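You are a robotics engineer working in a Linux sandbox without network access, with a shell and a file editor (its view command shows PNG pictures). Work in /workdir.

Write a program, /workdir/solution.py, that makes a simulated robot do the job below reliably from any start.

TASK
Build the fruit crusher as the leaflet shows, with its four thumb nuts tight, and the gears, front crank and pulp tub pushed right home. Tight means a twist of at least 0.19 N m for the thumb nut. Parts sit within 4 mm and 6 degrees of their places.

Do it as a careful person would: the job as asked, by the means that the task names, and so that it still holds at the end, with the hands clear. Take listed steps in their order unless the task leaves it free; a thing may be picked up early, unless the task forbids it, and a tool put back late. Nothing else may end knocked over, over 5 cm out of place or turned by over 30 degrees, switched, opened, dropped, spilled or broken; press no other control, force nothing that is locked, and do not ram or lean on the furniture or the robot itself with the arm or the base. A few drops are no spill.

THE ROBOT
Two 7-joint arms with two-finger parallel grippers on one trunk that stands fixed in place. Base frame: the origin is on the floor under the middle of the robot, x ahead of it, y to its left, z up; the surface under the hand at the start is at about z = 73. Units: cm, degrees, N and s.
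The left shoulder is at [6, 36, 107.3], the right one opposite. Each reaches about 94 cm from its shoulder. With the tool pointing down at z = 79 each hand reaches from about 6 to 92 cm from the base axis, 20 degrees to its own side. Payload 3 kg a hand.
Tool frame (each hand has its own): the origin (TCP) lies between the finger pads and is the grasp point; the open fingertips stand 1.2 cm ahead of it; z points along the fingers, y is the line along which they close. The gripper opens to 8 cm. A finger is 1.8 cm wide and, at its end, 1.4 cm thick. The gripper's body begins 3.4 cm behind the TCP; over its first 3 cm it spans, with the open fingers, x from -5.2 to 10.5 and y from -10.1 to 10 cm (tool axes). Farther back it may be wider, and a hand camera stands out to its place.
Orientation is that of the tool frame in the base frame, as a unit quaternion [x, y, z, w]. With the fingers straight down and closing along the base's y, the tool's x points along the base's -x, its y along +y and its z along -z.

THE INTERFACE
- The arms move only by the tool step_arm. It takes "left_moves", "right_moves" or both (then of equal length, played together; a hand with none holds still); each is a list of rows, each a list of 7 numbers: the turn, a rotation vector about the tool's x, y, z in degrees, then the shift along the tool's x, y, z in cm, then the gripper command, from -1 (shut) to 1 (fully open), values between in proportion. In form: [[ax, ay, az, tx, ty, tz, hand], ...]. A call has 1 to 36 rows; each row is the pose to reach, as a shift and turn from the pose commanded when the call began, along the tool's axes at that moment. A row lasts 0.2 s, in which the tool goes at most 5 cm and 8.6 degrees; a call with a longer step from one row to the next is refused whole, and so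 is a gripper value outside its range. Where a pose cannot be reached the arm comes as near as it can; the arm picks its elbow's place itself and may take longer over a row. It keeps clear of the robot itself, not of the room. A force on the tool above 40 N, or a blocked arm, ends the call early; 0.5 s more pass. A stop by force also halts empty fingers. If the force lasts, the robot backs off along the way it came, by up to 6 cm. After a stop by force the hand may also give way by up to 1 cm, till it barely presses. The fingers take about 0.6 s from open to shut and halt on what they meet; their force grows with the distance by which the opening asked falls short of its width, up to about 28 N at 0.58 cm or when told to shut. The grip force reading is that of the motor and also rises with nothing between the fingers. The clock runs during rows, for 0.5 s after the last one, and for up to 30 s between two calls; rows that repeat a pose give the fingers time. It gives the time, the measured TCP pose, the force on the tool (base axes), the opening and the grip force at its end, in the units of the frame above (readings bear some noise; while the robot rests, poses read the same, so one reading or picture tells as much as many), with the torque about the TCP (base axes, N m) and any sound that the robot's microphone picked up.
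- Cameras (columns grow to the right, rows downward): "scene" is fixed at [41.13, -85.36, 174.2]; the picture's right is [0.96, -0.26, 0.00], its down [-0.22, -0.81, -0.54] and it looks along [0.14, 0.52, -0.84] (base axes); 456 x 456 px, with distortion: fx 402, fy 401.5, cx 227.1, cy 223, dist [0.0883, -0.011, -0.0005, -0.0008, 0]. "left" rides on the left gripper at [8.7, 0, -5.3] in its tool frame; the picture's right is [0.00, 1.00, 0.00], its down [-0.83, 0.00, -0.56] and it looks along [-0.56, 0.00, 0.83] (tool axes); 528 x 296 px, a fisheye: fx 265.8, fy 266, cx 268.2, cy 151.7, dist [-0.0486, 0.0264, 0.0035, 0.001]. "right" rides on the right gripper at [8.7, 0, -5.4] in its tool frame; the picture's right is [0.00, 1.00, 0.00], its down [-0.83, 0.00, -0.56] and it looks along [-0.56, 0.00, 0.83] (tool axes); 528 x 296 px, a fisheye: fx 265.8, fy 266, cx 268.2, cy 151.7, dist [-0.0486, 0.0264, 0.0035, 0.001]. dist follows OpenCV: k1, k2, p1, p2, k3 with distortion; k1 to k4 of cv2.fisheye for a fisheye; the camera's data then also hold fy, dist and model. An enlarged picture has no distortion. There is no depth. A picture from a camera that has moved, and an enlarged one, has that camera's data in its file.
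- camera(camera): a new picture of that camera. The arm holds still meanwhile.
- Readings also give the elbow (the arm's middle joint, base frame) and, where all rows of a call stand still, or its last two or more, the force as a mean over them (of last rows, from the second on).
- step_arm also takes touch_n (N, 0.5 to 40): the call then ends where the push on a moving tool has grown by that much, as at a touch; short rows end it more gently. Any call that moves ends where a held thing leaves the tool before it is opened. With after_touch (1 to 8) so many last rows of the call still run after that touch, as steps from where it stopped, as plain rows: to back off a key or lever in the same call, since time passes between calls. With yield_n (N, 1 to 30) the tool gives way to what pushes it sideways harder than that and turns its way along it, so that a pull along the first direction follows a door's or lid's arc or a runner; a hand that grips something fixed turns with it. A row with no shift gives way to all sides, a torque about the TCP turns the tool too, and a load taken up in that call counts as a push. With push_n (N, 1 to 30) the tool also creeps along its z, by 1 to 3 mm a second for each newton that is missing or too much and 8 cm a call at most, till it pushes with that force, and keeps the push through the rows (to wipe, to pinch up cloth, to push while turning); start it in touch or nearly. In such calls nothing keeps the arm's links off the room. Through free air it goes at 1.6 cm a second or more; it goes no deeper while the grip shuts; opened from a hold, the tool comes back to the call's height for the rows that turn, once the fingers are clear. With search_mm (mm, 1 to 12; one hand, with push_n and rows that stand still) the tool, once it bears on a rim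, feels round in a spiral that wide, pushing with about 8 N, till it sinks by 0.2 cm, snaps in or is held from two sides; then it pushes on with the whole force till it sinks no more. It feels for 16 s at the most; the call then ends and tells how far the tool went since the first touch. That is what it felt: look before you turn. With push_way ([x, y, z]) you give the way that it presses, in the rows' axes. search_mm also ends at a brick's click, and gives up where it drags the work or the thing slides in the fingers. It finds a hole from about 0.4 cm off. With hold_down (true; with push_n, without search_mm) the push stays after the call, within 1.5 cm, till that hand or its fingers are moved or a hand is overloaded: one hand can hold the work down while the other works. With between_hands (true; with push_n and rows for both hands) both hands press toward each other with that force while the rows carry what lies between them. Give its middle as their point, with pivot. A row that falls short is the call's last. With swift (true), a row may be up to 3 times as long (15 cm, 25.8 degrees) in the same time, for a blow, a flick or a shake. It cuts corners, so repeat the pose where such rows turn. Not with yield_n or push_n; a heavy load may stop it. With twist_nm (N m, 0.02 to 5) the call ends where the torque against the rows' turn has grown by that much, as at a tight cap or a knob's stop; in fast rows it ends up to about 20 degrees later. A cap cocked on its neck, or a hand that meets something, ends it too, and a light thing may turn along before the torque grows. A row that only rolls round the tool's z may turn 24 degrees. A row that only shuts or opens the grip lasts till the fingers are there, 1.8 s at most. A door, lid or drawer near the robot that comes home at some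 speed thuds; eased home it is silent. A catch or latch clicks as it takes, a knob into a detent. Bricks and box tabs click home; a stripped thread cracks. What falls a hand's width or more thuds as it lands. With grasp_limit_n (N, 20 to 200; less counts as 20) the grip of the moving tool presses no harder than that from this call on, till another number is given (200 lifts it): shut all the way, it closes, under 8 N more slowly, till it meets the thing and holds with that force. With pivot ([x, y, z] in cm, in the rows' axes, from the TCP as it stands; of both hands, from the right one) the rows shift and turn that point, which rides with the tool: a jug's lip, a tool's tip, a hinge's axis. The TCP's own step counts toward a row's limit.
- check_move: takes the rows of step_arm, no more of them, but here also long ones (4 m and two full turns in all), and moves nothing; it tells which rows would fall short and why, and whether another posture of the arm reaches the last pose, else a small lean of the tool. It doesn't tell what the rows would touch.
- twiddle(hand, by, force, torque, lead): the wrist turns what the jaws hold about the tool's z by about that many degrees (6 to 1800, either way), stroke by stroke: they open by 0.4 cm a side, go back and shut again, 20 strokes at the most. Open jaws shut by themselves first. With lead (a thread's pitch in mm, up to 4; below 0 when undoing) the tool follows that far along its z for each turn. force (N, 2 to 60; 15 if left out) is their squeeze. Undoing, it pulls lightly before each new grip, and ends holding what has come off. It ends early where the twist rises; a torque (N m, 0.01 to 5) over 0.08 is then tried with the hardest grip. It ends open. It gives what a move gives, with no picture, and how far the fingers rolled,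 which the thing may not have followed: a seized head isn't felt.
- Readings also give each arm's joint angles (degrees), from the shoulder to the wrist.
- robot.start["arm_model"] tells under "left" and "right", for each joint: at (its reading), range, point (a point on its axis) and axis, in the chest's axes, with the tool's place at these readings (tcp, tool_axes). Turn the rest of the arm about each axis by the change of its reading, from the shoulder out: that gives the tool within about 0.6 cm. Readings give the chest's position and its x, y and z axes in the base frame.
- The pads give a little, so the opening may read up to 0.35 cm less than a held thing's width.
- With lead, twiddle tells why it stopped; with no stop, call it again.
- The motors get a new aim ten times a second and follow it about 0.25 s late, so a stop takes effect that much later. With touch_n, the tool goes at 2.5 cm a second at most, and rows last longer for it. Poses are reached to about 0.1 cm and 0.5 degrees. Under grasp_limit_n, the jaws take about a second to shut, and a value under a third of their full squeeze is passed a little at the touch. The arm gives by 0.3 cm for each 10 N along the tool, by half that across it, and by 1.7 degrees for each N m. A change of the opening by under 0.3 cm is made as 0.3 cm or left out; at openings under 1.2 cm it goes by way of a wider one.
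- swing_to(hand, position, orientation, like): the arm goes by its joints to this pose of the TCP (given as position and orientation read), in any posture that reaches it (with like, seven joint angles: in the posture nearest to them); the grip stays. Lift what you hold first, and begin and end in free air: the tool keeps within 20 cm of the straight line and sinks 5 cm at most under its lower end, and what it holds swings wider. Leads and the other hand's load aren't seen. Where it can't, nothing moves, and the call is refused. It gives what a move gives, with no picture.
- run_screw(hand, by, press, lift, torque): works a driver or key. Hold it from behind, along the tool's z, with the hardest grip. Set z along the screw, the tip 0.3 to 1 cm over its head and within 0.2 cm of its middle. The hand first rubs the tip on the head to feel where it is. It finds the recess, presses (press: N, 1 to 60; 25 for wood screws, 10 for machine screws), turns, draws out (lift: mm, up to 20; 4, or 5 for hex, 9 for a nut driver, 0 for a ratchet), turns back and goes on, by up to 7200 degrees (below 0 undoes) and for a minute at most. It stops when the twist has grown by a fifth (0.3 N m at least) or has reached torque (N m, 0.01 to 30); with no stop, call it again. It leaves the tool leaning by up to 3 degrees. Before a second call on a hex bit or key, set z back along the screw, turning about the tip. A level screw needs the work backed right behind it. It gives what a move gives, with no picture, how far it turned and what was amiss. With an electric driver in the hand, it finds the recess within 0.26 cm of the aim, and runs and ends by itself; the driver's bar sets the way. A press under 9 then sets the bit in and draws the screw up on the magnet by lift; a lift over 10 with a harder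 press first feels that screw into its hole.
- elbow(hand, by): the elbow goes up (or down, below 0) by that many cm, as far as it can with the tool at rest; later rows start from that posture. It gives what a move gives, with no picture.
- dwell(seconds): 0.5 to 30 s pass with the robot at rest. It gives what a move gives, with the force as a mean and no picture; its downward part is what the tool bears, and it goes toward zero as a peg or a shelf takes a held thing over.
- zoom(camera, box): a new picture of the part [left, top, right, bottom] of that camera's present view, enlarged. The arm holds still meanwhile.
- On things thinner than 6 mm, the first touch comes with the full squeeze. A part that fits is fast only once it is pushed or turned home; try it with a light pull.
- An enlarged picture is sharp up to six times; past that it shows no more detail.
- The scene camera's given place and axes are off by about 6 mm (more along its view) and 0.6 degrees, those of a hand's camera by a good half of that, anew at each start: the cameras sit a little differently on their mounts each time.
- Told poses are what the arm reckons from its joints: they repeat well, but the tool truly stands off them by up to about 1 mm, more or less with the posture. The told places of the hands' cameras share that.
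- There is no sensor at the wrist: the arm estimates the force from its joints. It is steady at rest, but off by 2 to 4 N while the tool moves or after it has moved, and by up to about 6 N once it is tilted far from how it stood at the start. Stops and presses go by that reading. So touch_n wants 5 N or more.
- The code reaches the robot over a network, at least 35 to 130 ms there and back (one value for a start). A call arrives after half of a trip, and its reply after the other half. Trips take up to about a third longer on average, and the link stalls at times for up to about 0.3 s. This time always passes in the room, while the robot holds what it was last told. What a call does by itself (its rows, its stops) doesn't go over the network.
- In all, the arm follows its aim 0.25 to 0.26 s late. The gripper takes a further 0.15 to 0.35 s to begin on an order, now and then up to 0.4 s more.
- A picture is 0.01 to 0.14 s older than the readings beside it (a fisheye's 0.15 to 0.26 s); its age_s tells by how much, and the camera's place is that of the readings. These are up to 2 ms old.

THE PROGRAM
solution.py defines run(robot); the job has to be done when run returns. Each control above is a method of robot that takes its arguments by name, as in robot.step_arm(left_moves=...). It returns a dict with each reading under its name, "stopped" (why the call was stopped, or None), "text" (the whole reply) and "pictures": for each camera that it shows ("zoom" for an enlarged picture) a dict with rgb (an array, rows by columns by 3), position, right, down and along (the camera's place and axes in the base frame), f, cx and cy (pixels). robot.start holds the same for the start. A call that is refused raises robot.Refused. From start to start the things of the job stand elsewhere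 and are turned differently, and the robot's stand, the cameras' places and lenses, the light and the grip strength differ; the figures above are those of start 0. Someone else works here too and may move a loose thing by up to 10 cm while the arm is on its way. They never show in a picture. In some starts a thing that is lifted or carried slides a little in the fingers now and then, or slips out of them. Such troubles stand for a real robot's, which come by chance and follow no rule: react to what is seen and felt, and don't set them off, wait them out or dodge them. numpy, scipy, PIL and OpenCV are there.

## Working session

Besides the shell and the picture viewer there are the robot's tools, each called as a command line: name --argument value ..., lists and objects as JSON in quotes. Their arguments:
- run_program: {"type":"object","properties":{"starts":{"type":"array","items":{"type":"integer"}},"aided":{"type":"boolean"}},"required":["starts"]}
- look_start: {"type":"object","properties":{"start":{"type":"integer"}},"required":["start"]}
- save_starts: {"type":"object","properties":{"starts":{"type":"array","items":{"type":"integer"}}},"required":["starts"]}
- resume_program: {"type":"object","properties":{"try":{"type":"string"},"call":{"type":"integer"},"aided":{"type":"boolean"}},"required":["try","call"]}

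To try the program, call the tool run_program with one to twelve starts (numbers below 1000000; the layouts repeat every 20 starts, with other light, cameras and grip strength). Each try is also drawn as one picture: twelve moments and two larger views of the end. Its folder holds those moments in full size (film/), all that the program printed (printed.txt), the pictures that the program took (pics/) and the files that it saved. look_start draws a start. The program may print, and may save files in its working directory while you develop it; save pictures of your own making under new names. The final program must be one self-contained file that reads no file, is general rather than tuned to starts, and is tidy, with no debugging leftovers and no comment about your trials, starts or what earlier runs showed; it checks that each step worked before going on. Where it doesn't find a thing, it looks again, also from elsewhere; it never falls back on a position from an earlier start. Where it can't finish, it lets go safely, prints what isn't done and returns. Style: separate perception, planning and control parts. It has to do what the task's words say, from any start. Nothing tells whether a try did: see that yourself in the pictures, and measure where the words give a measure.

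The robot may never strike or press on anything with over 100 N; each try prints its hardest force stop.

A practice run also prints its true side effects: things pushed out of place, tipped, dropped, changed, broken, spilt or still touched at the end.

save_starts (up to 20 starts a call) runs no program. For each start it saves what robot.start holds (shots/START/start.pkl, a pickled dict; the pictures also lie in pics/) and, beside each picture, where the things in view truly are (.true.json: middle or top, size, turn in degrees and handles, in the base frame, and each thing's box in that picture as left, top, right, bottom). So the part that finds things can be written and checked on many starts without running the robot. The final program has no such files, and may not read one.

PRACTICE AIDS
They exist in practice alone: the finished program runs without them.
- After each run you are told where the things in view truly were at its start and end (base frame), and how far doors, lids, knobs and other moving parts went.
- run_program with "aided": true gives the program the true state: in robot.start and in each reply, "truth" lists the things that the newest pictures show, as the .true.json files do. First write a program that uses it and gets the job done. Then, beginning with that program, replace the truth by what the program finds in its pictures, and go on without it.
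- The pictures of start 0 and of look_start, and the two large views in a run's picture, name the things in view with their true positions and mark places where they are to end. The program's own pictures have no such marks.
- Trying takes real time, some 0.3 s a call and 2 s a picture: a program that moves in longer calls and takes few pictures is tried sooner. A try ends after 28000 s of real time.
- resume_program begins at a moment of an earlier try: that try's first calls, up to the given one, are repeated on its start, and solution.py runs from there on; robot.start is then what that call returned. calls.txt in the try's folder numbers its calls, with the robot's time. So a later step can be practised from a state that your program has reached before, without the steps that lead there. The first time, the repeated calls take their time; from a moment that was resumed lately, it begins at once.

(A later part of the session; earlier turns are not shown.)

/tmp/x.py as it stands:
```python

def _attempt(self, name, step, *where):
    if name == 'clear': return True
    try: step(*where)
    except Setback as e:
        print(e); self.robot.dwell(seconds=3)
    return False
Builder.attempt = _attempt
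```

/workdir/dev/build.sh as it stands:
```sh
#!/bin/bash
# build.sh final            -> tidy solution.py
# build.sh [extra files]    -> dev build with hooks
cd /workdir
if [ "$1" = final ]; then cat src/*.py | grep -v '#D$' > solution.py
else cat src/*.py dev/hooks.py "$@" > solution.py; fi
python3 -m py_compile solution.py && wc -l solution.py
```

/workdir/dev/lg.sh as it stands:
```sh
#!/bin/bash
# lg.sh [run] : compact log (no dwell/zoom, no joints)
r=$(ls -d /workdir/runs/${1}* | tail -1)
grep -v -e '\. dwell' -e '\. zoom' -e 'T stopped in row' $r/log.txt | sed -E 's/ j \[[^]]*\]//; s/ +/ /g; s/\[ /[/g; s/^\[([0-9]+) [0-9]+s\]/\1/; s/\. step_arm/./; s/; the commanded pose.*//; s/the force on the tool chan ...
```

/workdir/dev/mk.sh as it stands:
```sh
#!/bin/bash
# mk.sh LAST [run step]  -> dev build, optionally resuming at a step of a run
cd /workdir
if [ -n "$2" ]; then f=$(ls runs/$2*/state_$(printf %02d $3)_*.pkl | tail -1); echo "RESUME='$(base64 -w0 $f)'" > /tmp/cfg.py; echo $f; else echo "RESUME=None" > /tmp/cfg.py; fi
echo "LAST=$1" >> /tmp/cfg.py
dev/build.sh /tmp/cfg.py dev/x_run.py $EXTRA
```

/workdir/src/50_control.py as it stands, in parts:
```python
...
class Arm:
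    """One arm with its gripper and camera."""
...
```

```bash
cd /workdir; dev/lg.sh 042_start231 200 | tail -8; cat src/32_fit.py
```

```text
206 . l 16 [-0.8 -3. 99.29 -26.51 -23.08 12.57 -0.05] p [52.05 22.42 82.08] F [2.2 -0.9 -0.1] w 3.84 g 0.0 
208 locate block [0.04 -0.02 0. -0.02 0.02 -0.8 ] 0.962
209 . l 4 [-0.18 0.16 0.78 0.1 0.07 3.52 -0.05] p [52.11 22.47 78.56] F [2. 0.3 -0.1] w 3.84 g 0.0 
210 . l 10 [0.1 -0.35 -0.2 -0.01 0.05 3.99 -0.05] {'touch_n': 10} p [52.19 22.43 74.65] F [2.8 0.4 1.1] w 3.84 g 0.0 
211 . l 1 [0. 0. 0. 0. 0. 0. -1.] p [52.18 22.43 74.65] F [2.7 0.4 1.1] w 2.53 g 27.2 
212 . l 7 [-0. 0. -0. -0.01 0.01 -5. -1. ] p [52.2 22.36 79.57] F [2.5 0. 0.1] w 2.53 g 27.3 
214 load block [-0.13 0.01 0.11 -0.84 -0.46 -0.12] 0.926
215 . l 17 [1. 0.14 -60.62 -10.27 0.36 -7.11 -1. ] p [51.07 21.41 85.62] F [2.2 -0.5 -1. ] w 0.0 g 19.8 stopped in row 5 (left hand): the held thing left the tool


def thinned(index, most):
    return index[np.linspace(0, len(index) - 1, min(most, len(index))).astype(int)]


def align(sightings, slack, reaches=(6, 4, 3, 2)):
    """The unknowns that lay model edges best on picture edges.

    A sighting is (view, shape, others, place): `place` maps the unknowns to the poses of the
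    camera and the shape, and `others` may hide it. `slack` is each unknown's expected size.
    """
    slack = np.asarray(slack, float)
    unknowns = np.zeros(len(slack))
    for reach in reaches:
        matches = []
        for view, shape, others, place in sightings:
            view.pose, pose = place(unknowns * slack)
            index, pixels, normals, lengths = view.edges_of(shape, pose, others)
            if len(index):
                offsets, trust = view.nearest_steps(pixels, normals, reach)
                weights = trust * np.minimum(lengths, 12) / 15
                matches.append((view, place, shape.points[index], normals,
                                pixels + normals * offsets[:, None],
                                weights * min(1, 60 / (weights.sum() + 1e-9))))
        for _ in range(3):
            normal, right = np.eye(len(slack)), -unknowns
            for view, place, points, normals, targets, weights in matches:
                trials = [place(u * slack) for u in [unknowns, *(unknowns + 1e-3 * np.eye(len(slack)))]]
                local = np.array([apply(inverse(camera) @ pose, points) for camera, pose in trials])
                pixels = local[..., :2] / local[..., 2:] * view.focal + view.centre
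                misses = ((pixels - targets) * normals).sum(axis=2)
                noise = np.hypot(0.4, 0.015 * view.focal / local[0, :, 2])
                weight = weights / (1 + (misses[0] / (0.35 * reach)) ** 2) / noise ** 2
                slopes = (misses[1:] - misses[0]) / 1e-3
                normal = normal + (slopes * weight) @ slopes.T
                right = right - (slopes * weight) @ misses[0]
            unknowns = unknowns + np.linalg.solve(normal, right)
    for view, _, _, place in sightings:
        view.pose = place(unknowns * slack)[0]
    return unknowns * slack


def support(views, shape, pose, others=()):
    """The share of the shape's visible edges that the pictures bear out.

    Edges count in three groups by direction, so that one long line doesn't pass for a thing.
    """
    found, total = np.zeros(3), np.full(3, 1e-6)
    for view in views:
        index, pixels, normals, lengths = view.edges_of(shape, pose, others)
        if len(index):
            close = max(1.2, 0.035 * view.scale_at(shape, pose))
            offsets, trust = view.nearest_steps(pixels, normals, close + 1)
            group = np.abs(shape.tangents[index]).argmax(axis=1)
            borne = (np.abs(offsets) < close) * np.minimum(1, trust / 0.45)
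            found += np.bincount(group, lengths * borne, 3)
            total += np.bincount(group, lengths, 3)
    mean = np.exp(np.average(np.log(found / total + 0.03), weights=total ** 0.5)) - 0.03
    return mean * min(1, total.sum() / 40)


def fit(views, shape, pose, slack, others=(), pivot=None, reaches=(6, 4, 3, 2)):
    """Refines a pose that is already right to a few pixels. Returns it with its support.

    `slack` tells how far the pose may shift along, and turn about, the axes of `pivot`.
    """
    pivot = shift(*pose[:3, 3]) if pivot is None else pivot
    rest = inverse(pivot) @ pose

    def place(camera):
        return lambda twist: (camera, pivot @ from_twist(twist) @ rest)

    twist = align([(view, shape, others, place(view.pose)) for view in views], slack, reaches)
    found = pivot @ from_twist(twist) @ rest
    return found, support(views, shape, found, others)


def search(views, shape, pose, slack, others=(), pivot=None):
    """Finds a pose that may be off by two or three times `slack`. Returns it with its support."""
    slack = np.asarray(slack, float)
    pivot = shift(*pose[:3, 3]) if pivot is None else pivot
    rest = inverse(pivot) @ pose
    results = [fit(views, shape, pose, slack, others, pivot)]
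    seen = [(view, thinned(index, 160)) for view in views
            if len(index := view.edges_of(shape, pose, others)[0]) > 10]
    if not seen:
        return results[0]
    random = np.random.default_rng(0)
    spread = max(slack[:3].max(), 0.6 * shape.radius * np.radians(slack[3:].max()))
    leaders = np.zeros((1, 6))
    for scale, count in ((1, 1500), (0.35, 700), (0.12, 500), (0.04, 300)):
        twists = np.resize(leaders, (count, 6)) + random.normal(size=(count, 6)) * slack * scale
        twists[:len(leaders)] = leaders
        moves = np.tile(np.eye(4), (count, 1, 1))
        moves[:, :3, :3] = Rotation.from_rotvec(twists[:, 3:], degrees=True).as_matrix()
        moves[:, :3, 3] = twists[:, :3]
        rating = sum(view.rate(shape, index, pivot @ moves @ rest,
                               2 + 0.5 * spread * scale * view.scale_at(shape, pose))
                     for view, index in seen)
        leaders = distinct(twists[np.argsort(-rating)[:200]], slack * max(scale / 2, 0.15),
                           count // 50)
    for moved in (pivot @ from_twist(twist) for twist in leaders[:2]):
        results.append(fit(views, shape, moved @ rest, slack, others, moved))
    return max(results, key=lambda result: result[1])


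def distinct(rows, spacing, most):
    """The first rows that differ from all earlier ones by more than `spacing` in some column."""
    kept = rows[:1]
    for row in rows[1:]:
        if len(kept) < most and (np.abs(kept - row) > spacing).any(axis=1).all():
            kept = np.vstack([kept, row])
    return kept


def calibrate(frame_views, pad_views, frame):
    """A hand camera's offset from its given mount, and the frame's pose.

    The finger pads, seen at known openings, fix the camera's place; the frame, seen from
    several sides, fixes its direction.
    """
    view = pad_views[-1]
    pair = Shape([apply(inverse(view.tool) @ pose, PAD.corners) for _, pose in view.screens[:2]],
                 step=0.1)
    pads = [(view, pose) for view in pad_views for _, pose in view.screens[:2]]
    for view in pad_views:
        view.screens = []
    seen = search([view], pair, view.tool, [0.3] * 3 + [0.01] * 3)[0]
    first = np.r_[apply(inverse(seen), view.tool[:3, 3]), 0, 0, 0]
    for view in frame_views:
        view.pose = view.corrected(first)
    frame = search(frame_views, SHAPES["frame"], frame, [0.4, 0.4, 0.3, 0.01, 0.01, 0.5])[0]

    def pad_place(view, pose):
        return lambda x: (view.corrected(first + x[:6]), pose)

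    def frame_place(view, own):
        return lambda x: (view.corrected(first + x[:6] + x[own:own + 6]), nudged(frame, x[6:12]))

    sightings = [(view, PAD, (), pad_place(view, pose)) for view, pose in pads]
    sightings += [(view, SHAPES["frame"], (), frame_place(view, 12 + 6 * k))
                  for k, view in enumerate(frame_views)]
    slack = [0.2] * 3 + [0.4] * 3 + [0.5, 0.5, 0.5, 0.02, 0.02, 1]
    found = align(sightings, slack + ([0.05] * 3 + [0.06] * 3) * len(frame_views), (8, 6, 4, 3, 2))
    calibrate.found = found  #D
    return first + found[:6], nudged(frame, found[6:12])


COLOURS = {"frame": "green", "crank": "green", "block": "warm", "gear": "warm", "nut": "dark",
           "gear rack": "warm"}
SURE = 0.45
ON_TABLE = np.array([0.3, 0.3, 0.05, 0.1, 0.1, 4])
SNUG, SLIPPED = [0.12, 0.1, 0.12, 0.5, 1.5, 0.5], [0.4, 0.1, 0.4, 1, 12, 1]


class Finder:
    """Finds things of one kind that rest on a level surface in a given attitude."""

    def __init__(self, kind, attitude=np.eye(4)):
        self.kind, self.colour = kind, COLOURS.get(kind, "pale")
        self.shape = SHAPES[kind]
        if kind in RACK_LOADS:
            self.shape = Shape(self.shape.solids + [apply(pose, solid) for load, pose in RACK_LOADS[kind]
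                                                    for solid in SHAPES[load].solids], step=0.5)
        self.rest = shift(z=-apply(attitude, self.shape.corners)[:, 2].min()) @ attitude
        above = apply(inverse(self.rest), [0, 0, 50])
        self.index = thinned(self.shape.outline(above), 140)
        middles = np.array([solid.mean(axis=0) for solid in self.shape.solids])
        spots = np.vstack([(solid + middle) / 2 for solid, middle in zip(self.shape.solids, middles)])
        self.spots = apply(self.rest, spots[thinned(np.arange(len(spots)), 30)])
        lines = self.shape.lines[~self.shape.hides(above, self.shape.lines.mean(axis=1))]
        lines = apply(self.rest, lines)
        lines = lines[np.abs(lines[:, 0, 2] - lines[:, 1, 2]) < 0.05]
        lines = lines[np.argsort(-np.linalg.norm(lines[:, 0] - lines[:, 1], axis=1)
                                 - 0.01 * lines[:, 0, 2], kind="stable")]
        self.lines = distinct(lines.reshape(-1, 6), 0.25, 10).reshape(-1, 2, 3)
        self.round = kind == "nut" and abs(attitude[2, 2]) > 0.99

    def _along_segments(self, view, level):
        """Rows of (x, y, yaw) that lay a long edge of the model on a straight edge of the picture."""
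        guesses = []
        for line in self.lines:
            ends = view.on_level(view.segments, level + line[0, 2])[..., :2]
            share = np.linalg.norm(ends[:, 1] - ends[:, 0], axis=1) / np.linalg.norm(line[1] - line[0])
            ends = ends[(share > 0.22) & (share < 1.15)] @ [1, 1j]
            own = line[:, :2] @ [1, 1j]
            for pair, end in itertools.product((ends, ends[:, ::-1]), (0, 1)):
                yaw = np.angle((pair[:, 1] - pair[:, 0]) / (own[1] - own[0]))
                origin = pair[:, end] - own[end] * np.exp(1j * yaw)
                guesses.append(np.c_[origin.real, origin.imag, np.degrees(yaw)])
        return np.vstack(guesses)

    def _on_colour(self, view, level, others, scale):
        """Rows of (x, y, yaw) on patches of the thing's colour that nothing known accounts for."""
        stride = max(2, int(0.14 * self.shape.radius * scale))
        patches = cv2.morphologyEx(view.colours[self.colour].astype(np.uint8), cv2.MORPH_CLOSE,
                                   np.ones((int(1.2 * scale) | 1,) * 2, np.uint8))
        pixels = np.argwhere(patches[::stride, ::stride])[:, ::-1] * stride
        places = view.on_level(pixels, level + self.rest[2, 3])
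        places = places[unclaimed(view, places, others)]
        yaws = [0] if self.round else np.arange(0, 360, 12)
        return np.c_[np.repeat(places[:, :2], len(yaws), axis=0), np.tile(yaws, len(places))]

    def _poses(self, guesses, level):
        poses = np.tile(np.eye(4), (len(guesses), 1, 1))
        poses[:, :3, :3] = Rotation.from_euler("z", guesses[:, 2:], degrees=True).as_matrix()
        poses[:, :2, 3], poses[:, 2, 3] = guesses[:, :2], level
        return poses

    def find(self, view, level, others, most):
        """(pose, support) of the best matches in a picture."""
        scale = view.focal / (view.eye[2] - level)
        if self.shape.radius > 4:
            guesses = self._along_segments(view, level)
        else:
            guesses = self._on_colour(view, level, others, scale)
        guesses = guesses[thinned(np.arange(len(guesses)), 30000)]
        if not len(guesses):
            return []
        poses = self._poses(guesses, level)
        spots = self.spots @ poses[:, :3, :3].transpose(0, 2, 1) + poses[:, None, :3, 3]
        share = view.coloured(self.colour, view.project(spots)).mean(axis=1)
        likely = share > (0.1 if self.kind == "frame" else 0.3)
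        likely[likely] = unclaimed(view, spots[likely].mean(axis=1), others)
        guesses, poses = guesses[likely], poses[likely] @ self.rest
        if not len(guesses):
            return []
        rating = view.rate(self.shape, self.index, poses, 2 + 0.3 * scale)
        order = np.argsort(-rating)[:400]
        best = distinct(np.c_[guesses[order, :2], order], [1.2, 1.2, np.inf], most)[:, 2].astype(int)
        return [search([view], self.shape, poses[k], ON_TABLE, others) for k in best if rating[k] > 0.3]


def unclaimed(view, points, others):
    """Whether each point is in plain sight, with no known thing round it or right behind it."""
    return view.in_sight(points + unit(points - view.eye), others, 0.2)
```

```bash
cd /workdir && cat >> /tmp/x.py <<'E'
_sj = Arm.set_jaws
def _set(self, opening):
    _sj(self, opening if opening else self.jaws - 1.2 - 0.3)
Arm.set_jaws = _set
E
EXTRA=/tmp/x.py dev/mk.sh 4 041_start231 4
```

```text
runs/041_start231/state_04_201.pkl
2494 solution.py
```

resume_program --try "041_start231" --call 201

```text
start 231: the program ran to its end; ended at 412 s after 15 calls; force stops 0; side effects: none; picture: runs/043_start231/film.png
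truly, at the start (base frame, cm): bearing block middle [46.9, 18.8, 74.3], turned -132.0 degrees; bearing block middle [53.6, 41.0, 74.3], turned 71.0 degrees; bearing block middle [44.1, 40.3, 74.3], turned -112.0 degrees; bearing block middle [51.3, 31.2, 74.3], turned -122.0 degrees; fluted roller middle [59.9, -33.9, 76.6], turned -2.0 degrees; gear middle [44.2, -43.5, 77.1], turned -32.0 degrees; keeper bar middle [36.3, -10.5, 73.5], turned -2.0 degrees; fluted roller middle [68.2, -34.2, 76.6], turned 178.0 degrees; gear middle [41.4, -48.1, 77.1], turned -32.0 degrees; keeper bar middle [53.7, -20.2, 73.5], turned -88.0 degrees; crank middle [41.7, -31.3, 74.1], turned -1.0 degrees; hopper middle [62.9, 30.4, 76.9], turned 90.0 degrees; pulp tub middle [66.9, 13.7, 75.5], turned -88.0 degrees; thumb nut middle [39.7, 34.4, 74.6], turned -83.0 degrees; thumb nut middle [53.0, 15.1, 74.6], turned -126.0 degrees; thumb nut middle [38.8, 20.5, 74.6], turned 17.0 degrees
truly, at the end (base frame, cm): bearing block middle [57.4, 0.6, 84.2], turned 90.0 degrees; bearing block middle [54.0, 34.8, 74.3], turned 118.0 degrees; bearing block middle [62.6, 0.5, 84.2], turned -90.0 degrees; bearing block middle [62.6, -10.7, 84.2], turned -90.0 degrees; fluted roller middle [59.9, -33.9, 76.6], turned -2.0 degrees; gear middle [44.2, -43.5, 77.1], turned -32.0 degrees; keeper bar middle [36.3, -10.5, 73.5], turned -2.0 degrees; fluted roller middle [68.2, -34.2, 76.6], turned 178.0 degrees; gear middle [41.4, -48.1, 77.1], turned -32.0 degrees; keeper bar middle [53.7, -20.2, 73.5], turned -88.0 degrees; crank middle [41.7, -31.3, 74.1], turned -1.0 degrees; hopper middle [63.0, 30.4, 76.9], turned 91.0 degrees; pulp tub middle [66.9, 13.7, 75.5], turned -88.0 degrees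; thumb nut middle [39.7, 34.4, 74.6], turned -83.0 degrees; thumb nut middle [53.0, 15.1, 74.6], turned -126.0 degrees; thumb nut middle [38.8, 20.5, 74.6], turned 17.0 degrees
the part slipped out of the fingers
GAVE UP at 4 front right bearing block
```

```bash
cd /workdir; dev/lg.sh 043_start231 200 | awk '$1>=210 && $1<=220'
```

```text
210 . l 10 [0.07 0.11 0.19 0.01 0.03 3.95 -0.05] {'touch_n': 10} p [52.2 22.46 74.57] F [1.1 0.4 0.1] w 3.84 g 0.1 
211 . l 1 [0. 0. 0. 0. 0. 0. -0.43] p [52.17 22.38 74.6 ] F [1.3 0.5 0.1] w 2.56 g 16.0 
212 . l 7 [-0. -0. -0. 0.02 0.01 -5. -0.43] p [52.19 22.41 79.66] F [1.9 -0.5 0.1] w 2.56 g 15.9 
214 load block [-0.09 -0.01 0.09 -0.75 -0.73 -0.25] 0.932
215 . l 17 [1.24 0.27 -60.6 -10.25 0.49 -7.06 -0.43] p [51.9 22.13 85.6 ] F [1.7 -1.2 0.5] w 2.27 g 0.0 stopped in row 4 (left hand): the held thing left the tool
```

```bash
cd /workdir; sed -i 's/1.2 - 0.3)/1.2 - 0.18)/' /tmp/x.py; EXTRA=/tmp/x.py dev/mk.sh 4 041_start231 4 >/dev/null
```

```text
(no output)
```

resume_program --try "041_start231" --call 201

```text
start 231: the program ran to its end; ended at 534 s after 73 calls; force stops 0; side effects: none; picture: runs/044_start231/film.png
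truly, at the start (base frame, cm): bearing block middle [46.9, 18.8, 74.3], turned -132.0 degrees; bearing block middle [53.6, 41.0, 74.3], turned 71.0 degrees; bearing block middle [44.1, 40.3, 74.3], turned -112.0 degrees; bearing block middle [51.3, 31.2, 74.3], turned -122.0 degrees; fluted roller middle [59.9, -33.9, 76.6], turned -2.0 degrees; gear middle [44.2, -43.5, 77.1], turned -32.0 degrees; keeper bar middle [36.3, -10.5, 73.5], turned -2.0 degrees; fluted roller middle [68.2, -34.2, 76.6], turned 178.0 degrees; gear middle [41.4, -48.1, 77.1], turned -32.0 degrees; keeper bar middle [53.7, -20.2, 73.5], turned -88.0 degrees; crank middle [41.7, -31.3, 74.1], turned -1.0 degrees; hopper middle [62.9, 30.4, 76.9], turned 90.0 degrees; pulp tub middle [66.9, 13.7, 75.5], turned -88.0 degrees; thumb nut middle [39.7, 34.4, 74.6], turned -83.0 degrees; thumb nut middle [53.0, 15.1, 74.6], turned -126.0 degrees; thumb nut middle [38.8, 20.5, 74.6], turned 17.0 degrees
truly, at the end (base frame, cm): bearing block middle [57.4, 0.6, 84.2], turned 90.0 degrees; bearing block middle [57.4, -10.6, 84.2], turned -90.0 degrees; bearing block middle [62.6, 0.5, 84.2], turned -90.0 degrees; bearing block middle [62.6, -10.7, 84.2], turned -90.0 degrees; fluted roller middle [59.9, -33.9, 76.6], turned -2.0 degrees; gear middle [44.2, -43.5, 77.1], turned -32.0 degrees; keeper bar middle [36.3, -10.5, 73.5], turned -2.0 degrees; fluted roller middle [68.2, -34.2, 76.6], turned 178.0 degrees; gear middle [41.4, -48.1, 77.1], turned -32.0 degrees; keeper bar middle [53.7, -20.2, 73.5], turned -88.0 degrees; crank middle [41.7, -31.3, 74.1], turned -1.0 degrees; hopper middle [63.0, 30.4, 76.9], turned 91.0 degrees; pulp tub middle [66.9, 13.7, 75.5], turned -88.0 degrees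; thumb nut middle [39.7, 34.4, 74.6], turned -83.0 degrees; thumb nut middle [53.0, 15.1, 74.6], turned -126.0 degrees; thumb nut middle [38.8, 20.5, 74.6], turned 17.0 degrees
GAVE UP at 4 front right bearing block
```

```bash
cd /workdir && dev/lg.sh 044_start231 200 | awk '$1==211 || $1>=215'; sed -i 's/1.2 - 0.18)/1.2 - 0.25)/' /tmp/x.py; EXTRA=/tmp/x.py dev/mk.sh 4 041_start231 4 >/dev/null
```

```text
211 . l 1 [0. 0. 0. 0. 0. 0. -0.4] p [52.21 22.44 74.55] F [0.9 0.8 -0.7] w 2.56 g 16.0 
215 . l 17 [0.69 0.18 -60.97 -10.26 0.46 -7.03 -0.4 ] p [44.13 16.1 86.59] F [2.2 0.3 -1.2] w 2.56 g 16.2 
216 . l 1 [0.19 0.36 0.09 -0.01 -0.06 -0.03 -0.4 ] {'touch_n': 14} p [44.07 16.14 86.7 ] F [2.4 0.2 -0.1] w 2.56 g 16.3 
217 . l 31 [-0.11 0.02 0.09 -0.15 0.15 12.07 -0.4 ] {'touch_n': 10} p [44.07 16.07 74.58] F [2.2 0.5 1.6] w 2.56 g 15.7 
218 . l 1 [0. 0. 0. 0. 0. 0. -0.15] p [44.06 16.08 74.58] F [2.1 0. 2.1] w 3.36 g 0.1 
219 . l 8 [0. 0. 0. 0. 0. -7.5 -0.15] p [44.11 16.02 82.12] F [2.3 0.2 0.3] w 3.36 g 0.1 
221 locate block [-0.04 0.1 -0.06 -0.16 -0.07 -0.41] 0.887
221 action Move left block [43.95 17.07 74.19] 4.896 DETOUR
222 . l 15 [15.65 -16.23 89.4 1.05 2.76 -0.33 0.12] p [46.72 17.33 82.36] F [2.4 -0.4 -0.9] w 4.45 g 0.1 
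224 locate block [-0.04 -0.01 0.03 0.29 -0.53 0.26] 0.9
225 . l 4 [0.01 0.55 0.02 -0.09 0.01 3.45 0.12] p [45.46 17.19 79.24] F [0.8 0.6 -0.6] w 4.45 g 0.1 
226 . l 11 [0.15 -0.03 -0.01 -0.03 -0.03 4.08 0.12] {'touch_n': 10} p [44.04 17.13 75.37] F [1.7 0.6 -2.8] w 4.45 g 0.1 
227 . l 1 [0. 0. 0. 0. 0. 0. -0.22] p [44.05 17.13 75.38] F [1.6 0.3 -2.7] w 3.26 g 16.1 
228 . l 7 [0. 0. -0. -1.73 -0.02 -4.69 -0.22] p [44.01 17.11 80.35] F [1. -1. -1.5] w 3.26 g 16.2 
230 load block [-0.02 0.01 -0.07 -0.01 -0.04 -0.05] 0.946
231 . l 13 [22.14 26.56 -18.89 -3.37 -1.04 -4.08 -0.22] p [42.24 17.93 85.41] F [3.2 0.2 1.1] w 3.26 g 15.6 
232 . l 12 [-14.97 33.06 -23.04 -0.02 2.58 -3.19 -0.22] p [43.1 14.38 87.24] F [4.2 2.6 1.9] w 3.26 g 16.9 
233 . l 1 [-0.2 0.15 0.19 -0.03 0.02 0. -0.22] {'touch_n': 14} p [43.07 14.3 87.22] F [2.8 2.3 1.5] w 3.26 g 16.6 
234 . l 31 [0.03 -0.19 -0.07 -8.78 -0.01 8.19 -0.22] {'touch_n': 10} p [43.07 14.3 75.21] F [1.7 0.8 1.9] w 3.26 g 16.3 
235 . l 1 [0. 0. 0. 0. 0. 0. 0.02] p [43.14 14.35 75.19] F [1.8 -0.1 1.9] w 4.06 g 0.0 
236 . l 8 [0. 0. 0. 0. -0. -7.5 0.02] p [38.62 11.12 80.33] F [1.5 0.8 1.8] w 4.06 g 0.1 
237 . l 18 [71.59 -10.67 -90.56 27.11 1.24 -15.81 1. ] p [44.98 14.23 110.93] F [2.8 0.9 -1.2] w 7.97 g 0.1 
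239 likenesses block [([44.0, 14.5, 74.7], 0.58), ([43.7, 14.8, 74.5], 0.54), ([43.7, 14.8, 74.3], 0.54), ([43.7, 14.8, 74.6], 0.53)]
240 . l 7 [0.18 4.19 0.42 -12.35 -0.42 15.44 1. ] p [47.48 12.45 91.39] F [3.2 1.6 0. ] w 7.97 g 0.1 
243 . l 11 [19.89 -26.24 -56.84 5.18 -3.82 3.67 1. ] p [40.09 12.19 91.28] F [2.6 1.1 -0.1] w 7.97 g 0.1 
246 . l 18 [-10.49 -0.32 119.33 -6.72 4.03 -0.57 1. ] p [43.86 19.12 91.21] F [2.6 1.6 0.8] w 7.97 g 0.1 
248 likenesses block [([43.8, 14.8, 74.3], 0.86), ([43.8, 14.8, 74.3], 0.75), ([43.8, 14.9, 74.2], 0.49), ([43.8, 14.9, 75.8], 0.45)]
248 make out block [([43.8, 14.8, 74.3], [-0.01, 0.01, 1.0], 0.74), ([43.8, 14.8, 74.3], [-0.01, 0.01, 1.0], 0.74), ([43.8, 14.8, 74.3], [0.01, -0.01, 1.0], 0.74), ([43.8, 14.8, 74.3], [0.01, -0.01, 1
248 action Move right block [43.77 14.83 74.32] -0.412 direct
249 . l 21 [6.41 -1.49 -149.32 58.64 -23.19 -15.59 1. ] p [19.95 75.88 111.82] F [3.2 1.7 -0.2] w 7.97 g 0.1 
250 . r 17 [5.59 -1.38 -106.15 13.4 57.55 16.46 -0.07] p [63.12 -35.56 95.2 ] F [1.4 1.7 -0.4] w 3.68 g 0.0 
251 . r 17 [-1.39 -4.54 -79.26 -23.76 49.5 7.87 -0.07] p [43.83 14.88 82.65] F [1.2 1.3 0.8] w 3.68 g 0.1 
253 locate block [-0.01 -0.04 -0.05 0.39 -0.01 -0.11] 0.909
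254 . r 4 [0.27 -0.34 -0.15 -0. 0.08 3.5 -0.07] p [43.78 14.87 79.15] F [2.3 1.7 2.1] w 3.68 g 0.1 
255 . r 10 [0.22 -0.19 -0.15 0.04 0.04 3.98 -0.07] {'touch_n': 10} p [43.73 14.71 75.19] F [0.6 3.1 1.4] w 3.68 g 0.0 
256 . r 1 [0. 0. 0. 0. 0. 0. -0.42] p [43.72 14.7 75.18] F [0.9 3. 1.4] w 2.5 g 16.1 
257 . r 7 [0. 0. 0. 0. 0.01 -5. -0.42] p [43.78 14.74 80.19] F [1.1 0.8 0.3] w 2.5 g 16.3 
259 load block [-0.04 0.01 0.04 -0.05 -0.06 -0.07] 0.942
260 . r 18 [0.13 -0.01 -54.04 28.58 3.87 -12.97 -0.42] p [57.42 -10.69 93.12] F [1.5 1.7 -0.7] w 2.5 g 16.3 
261 . r 8 [-0.1 0.11 -0.28 -0. -0.02 3.1 -0.42] {'touch_n': 14} p [57.37 -10.71 90.04] F [2. 1.3 -0.7] w 2.5 g 15.7 
262 . elbow r 0 {'by': 30} p [57.39 -10.69 90.06] F [1. 2. -0.7] w 2.5 g 16.2 
262 T right hand out of reach, approached as far as the arm can: row 1
264 load block [-0.03 -0.01 0.03 -0.05 -0.09 -0.08] 0.915
264 frame [-0.04 0.01 -0.03 0.31 -0.21 0.04] 0.9
264 line up [-0.02 0.03 -1.56 0.21 -0.36 -0.26]
265 . r 4 [0.21 0.36 0.26 -0.02 -0.03 1.56 -0.42] {'touch_n': 10} p [57.37 -10.65 88.5 ] F [0.3 1. 0.3] w 2.5 g 16.6 
267 load block [-0.04 -0.01 0.02 0.08 -0.02 0.09] 0.871
267 frame [0.04 0.03 0.04 -0.02 -0.08 0.01] 0.789
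267 line up [0.07 -0. 0.07 -0.59 0.31 -0.14]
268 . r 2 [-0.59 -0.31 0.14 0.07 0.01 0.43 -0.42] {'touch_n': 9} p [57.48 -10.69 88.03] F [0.5 -0.8 1.3] w 2.5 g 16.1 
268 slide [0.05 -0.05 -0.02 -0.22 -0.31 -0.44] 
269 . r 9 [0.22 -0.31 -0.44 -0.05 -0.05 0.83 -0.42] {'touch_n': 9} p [57.41 -10.63 87.23] F [2. -0.4 0.1] w 2.5 g 16.6 
269 slide [-0.03 0.02 0.03 0.13 0.15 0.14] 
270 . r 9 [-0.13 0.15 0.14 0.03 0.02 2.18 -0.42] {'touch_n': 9} p [57.43 -10.65 85.08] F [0.9 0.8 0.3] w 2.5 g 16.8 
270 slide [-0.01 -0. 0.03 0.13 0.15 0.14] 
271 . r 1 [0. 0. 0. 0. 0. 0. -0.18] p [57.43 -10.66 85.08] F [0.7 0.8 0.7] w 3.3 g 0.2 
272 . r 8 [0. 0. 0. -0. -0. -7.5 -0.18] p [57.44 -10.61 92.53] F [-0.5 1.3 0.7] w 3.3 g 0.1 
274 frame [0.03 0.04 0.01 -0.04 -0.03 -0.01] 0.743
274 inspect block [-2.62 -5.6 11.15 0. 0.4 0.13] 0.899
```

resume_program --try "041_start231" --call 201

```text
start 231: the program ran to its end; ended at 445 s after 31 calls; force stops 0; side effects: gr thumb nut on the floor; picture: runs/045_start231/film.png
truly, at the start (base frame, cm): bearing block middle [46.9, 18.8, 74.3], turned -132.0 degrees; bearing block middle [53.6, 41.0, 74.3], turned 71.0 degrees; bearing block middle [44.1, 40.3, 74.3], turned -112.0 degrees; bearing block middle [51.3, 31.2, 74.3], turned -122.0 degrees; fluted roller middle [59.9, -33.9, 76.6], turned -2.0 degrees; gear middle [44.2, -43.5, 77.1], turned -32.0 degrees; keeper bar middle [36.3, -10.5, 73.5], turned -2.0 degrees; fluted roller middle [68.2, -34.2, 76.6], turned 178.0 degrees; gear middle [41.4, -48.1, 77.1], turned -32.0 degrees; keeper bar middle [53.7, -20.2, 73.5], turned -88.0 degrees; crank middle [41.7, -31.3, 74.1], turned -1.0 degrees; hopper middle [62.9, 30.4, 76.9], turned 90.0 degrees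; pulp tub middle [66.9, 13.7, 75.5], turned -88.0 degrees; thumb nut middle [39.7, 34.4, 74.6], turned -83.0 degrees; thumb nut middle [53.0, 15.1, 74.6], turned -126.0 degrees; thumb nut middle [38.8, 20.5, 74.6], turned 17.0 degrees
truly, at the end (base frame, cm): bearing block middle [57.4, 0.6, 84.2], turned 90.0 degrees; bearing block middle [40.2, 25.7, 74.3], turned -94.0 degrees; bearing block middle [62.6, 0.5, 84.2], turned -90.0 degrees; bearing block middle [62.6, -10.7, 84.2], turned -90.0 degrees; fluted roller middle [59.9, -33.9, 76.6], turned -2.0 degrees; gear middle [44.2, -43.5, 77.1], turned -32.0 degrees; keeper bar middle [36.3, -10.5, 73.5], turned -2.0 degrees; fluted roller middle [68.2, -34.2, 76.6], turned 178.0 degrees; gear middle [41.4, -48.1, 77.1], turned -32.0 degrees; keeper bar middle [53.7, -20.2, 73.5], turned -88.0 degrees; crank middle [41.7, -31.3, 74.1], turned -1.0 degrees; hopper middle [63.0, 30.4, 76.9], turned 91.0 degrees; pulp tub middle [66.9, 13.7, 75.5], turned -88.0 degrees; thumb nut middle [39.7, 34.4, 74.6], turned -83.0 degrees; thumb nut middle [53.0, 15.1, 74.6], turned -126.0 degrees; thumb nut middle [92.7, 56.9, 1.2], turned 1.0 degrees
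the part slipped out of the fingers
GAVE UP at 4 front right bearing block
```

```bash
cd /workdir && dev/lg.sh 045_start231 200 | awk '$1==211 || $1>=215'
```

```text
211 . l 1 [0. 0. 0. 0. 0. 0. -0.41] p [52.2 22.41 74.55] F [2.5 0.2 1. ] w 2.56 g 16.5 
215 . l 17 [0.92 0.24 -60.79 -10.21 0.5 -7.09 -0.41] p [44.08 16.1 86.64] F [2.1 1. -1.1] w 2.56 g 16.2 
216 . l 1 [0.05 0.04 -0.49 -0.01 0. 0.02 -0.41] {'touch_n': 14} p [44.09 16.11 86.6 ] F [2.7 1.3 -1.4] w 2.56 g 16.4 
217 . l 30 [0.05 0.05 0.49 -0.13 0.09 11.98 -0.41] {'touch_n': 10} p [44.12 16.1 74.64] F [3.3 1.5 0.2] w 2.56 g 15.9 
218 . l 1 [0. 0. 0. 0. 0. 0. -0.15] p [44.11 16.11 74.65] F [3.4 1.3 0.8] w 3.36 g 0.0 
219 . l 8 [0. 0. 0. 0. -0. -7.5 -0.15] p [44.12 16.01 82.15] F [1.9 -1.6 0.7] w 3.36 g 0.0 
221 locate block [-0. 0.08 -0.02 -0.06 0.03 -0.9 ] 0.865
221 action Move left block [43.98 17.05 74.24] 4.915 DETOUR
222 . l 15 [15.88 -16.42 89.87 1.01 2.79 -0.32 0.12] p [46.77 17.33 82.44] F [2.9 -0.6 0.5] w 4.45 g 0.0 
224 locate block [-0.01 0. -0.02 0.11 -0.79 0.27] 0.906
225 . l 4 [-0.16 0.79 -0.36 -0.06 0.01 3.52 0.12] p [45.49 17.2 79.17] F [2.7 -1.9 -0.1] w 4.45 g 0.1 
226 . l 11 [-0.06 0.32 0.08 -0.01 0.01 4. 0.12] {'touch_n': 10} p [44.11 17.07 75.4 ] F [0.7 0. -1.3] w 4.45 g 0.1 
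227 . l 1 [0. 0. 0. 0. 0. 0. -0.24] p [44.11 17.07 75.4 ] F [0.8 0. -1.3] w 3.26 g 16.1 
228 . l 7 [-0. 0. 0. -1.7 -0.01 -4.7 -0.24] p [44.11 17.04 80.4 ] F [1.5 -0.2 -1.2] w 3.26 g 16.8 
230 load block [0.01 0.02 -0.04 -0.16 -0.42 -0.04] 0.945
231 . l 13 [22.38 26.35 -18.88 -3.49 -0.99 -4.06 -0.24] p [42.73 17.62 85.44] F [1.6 -0.4 -0.6] w 2.98 g 0.0 stopped in row 6 (left hand): the held thing left the tool
231 T heard: thud, thud | stopped in row 6 (left hand): the held thing left the tool
232 T heard: thud, thud, thud, thud
```

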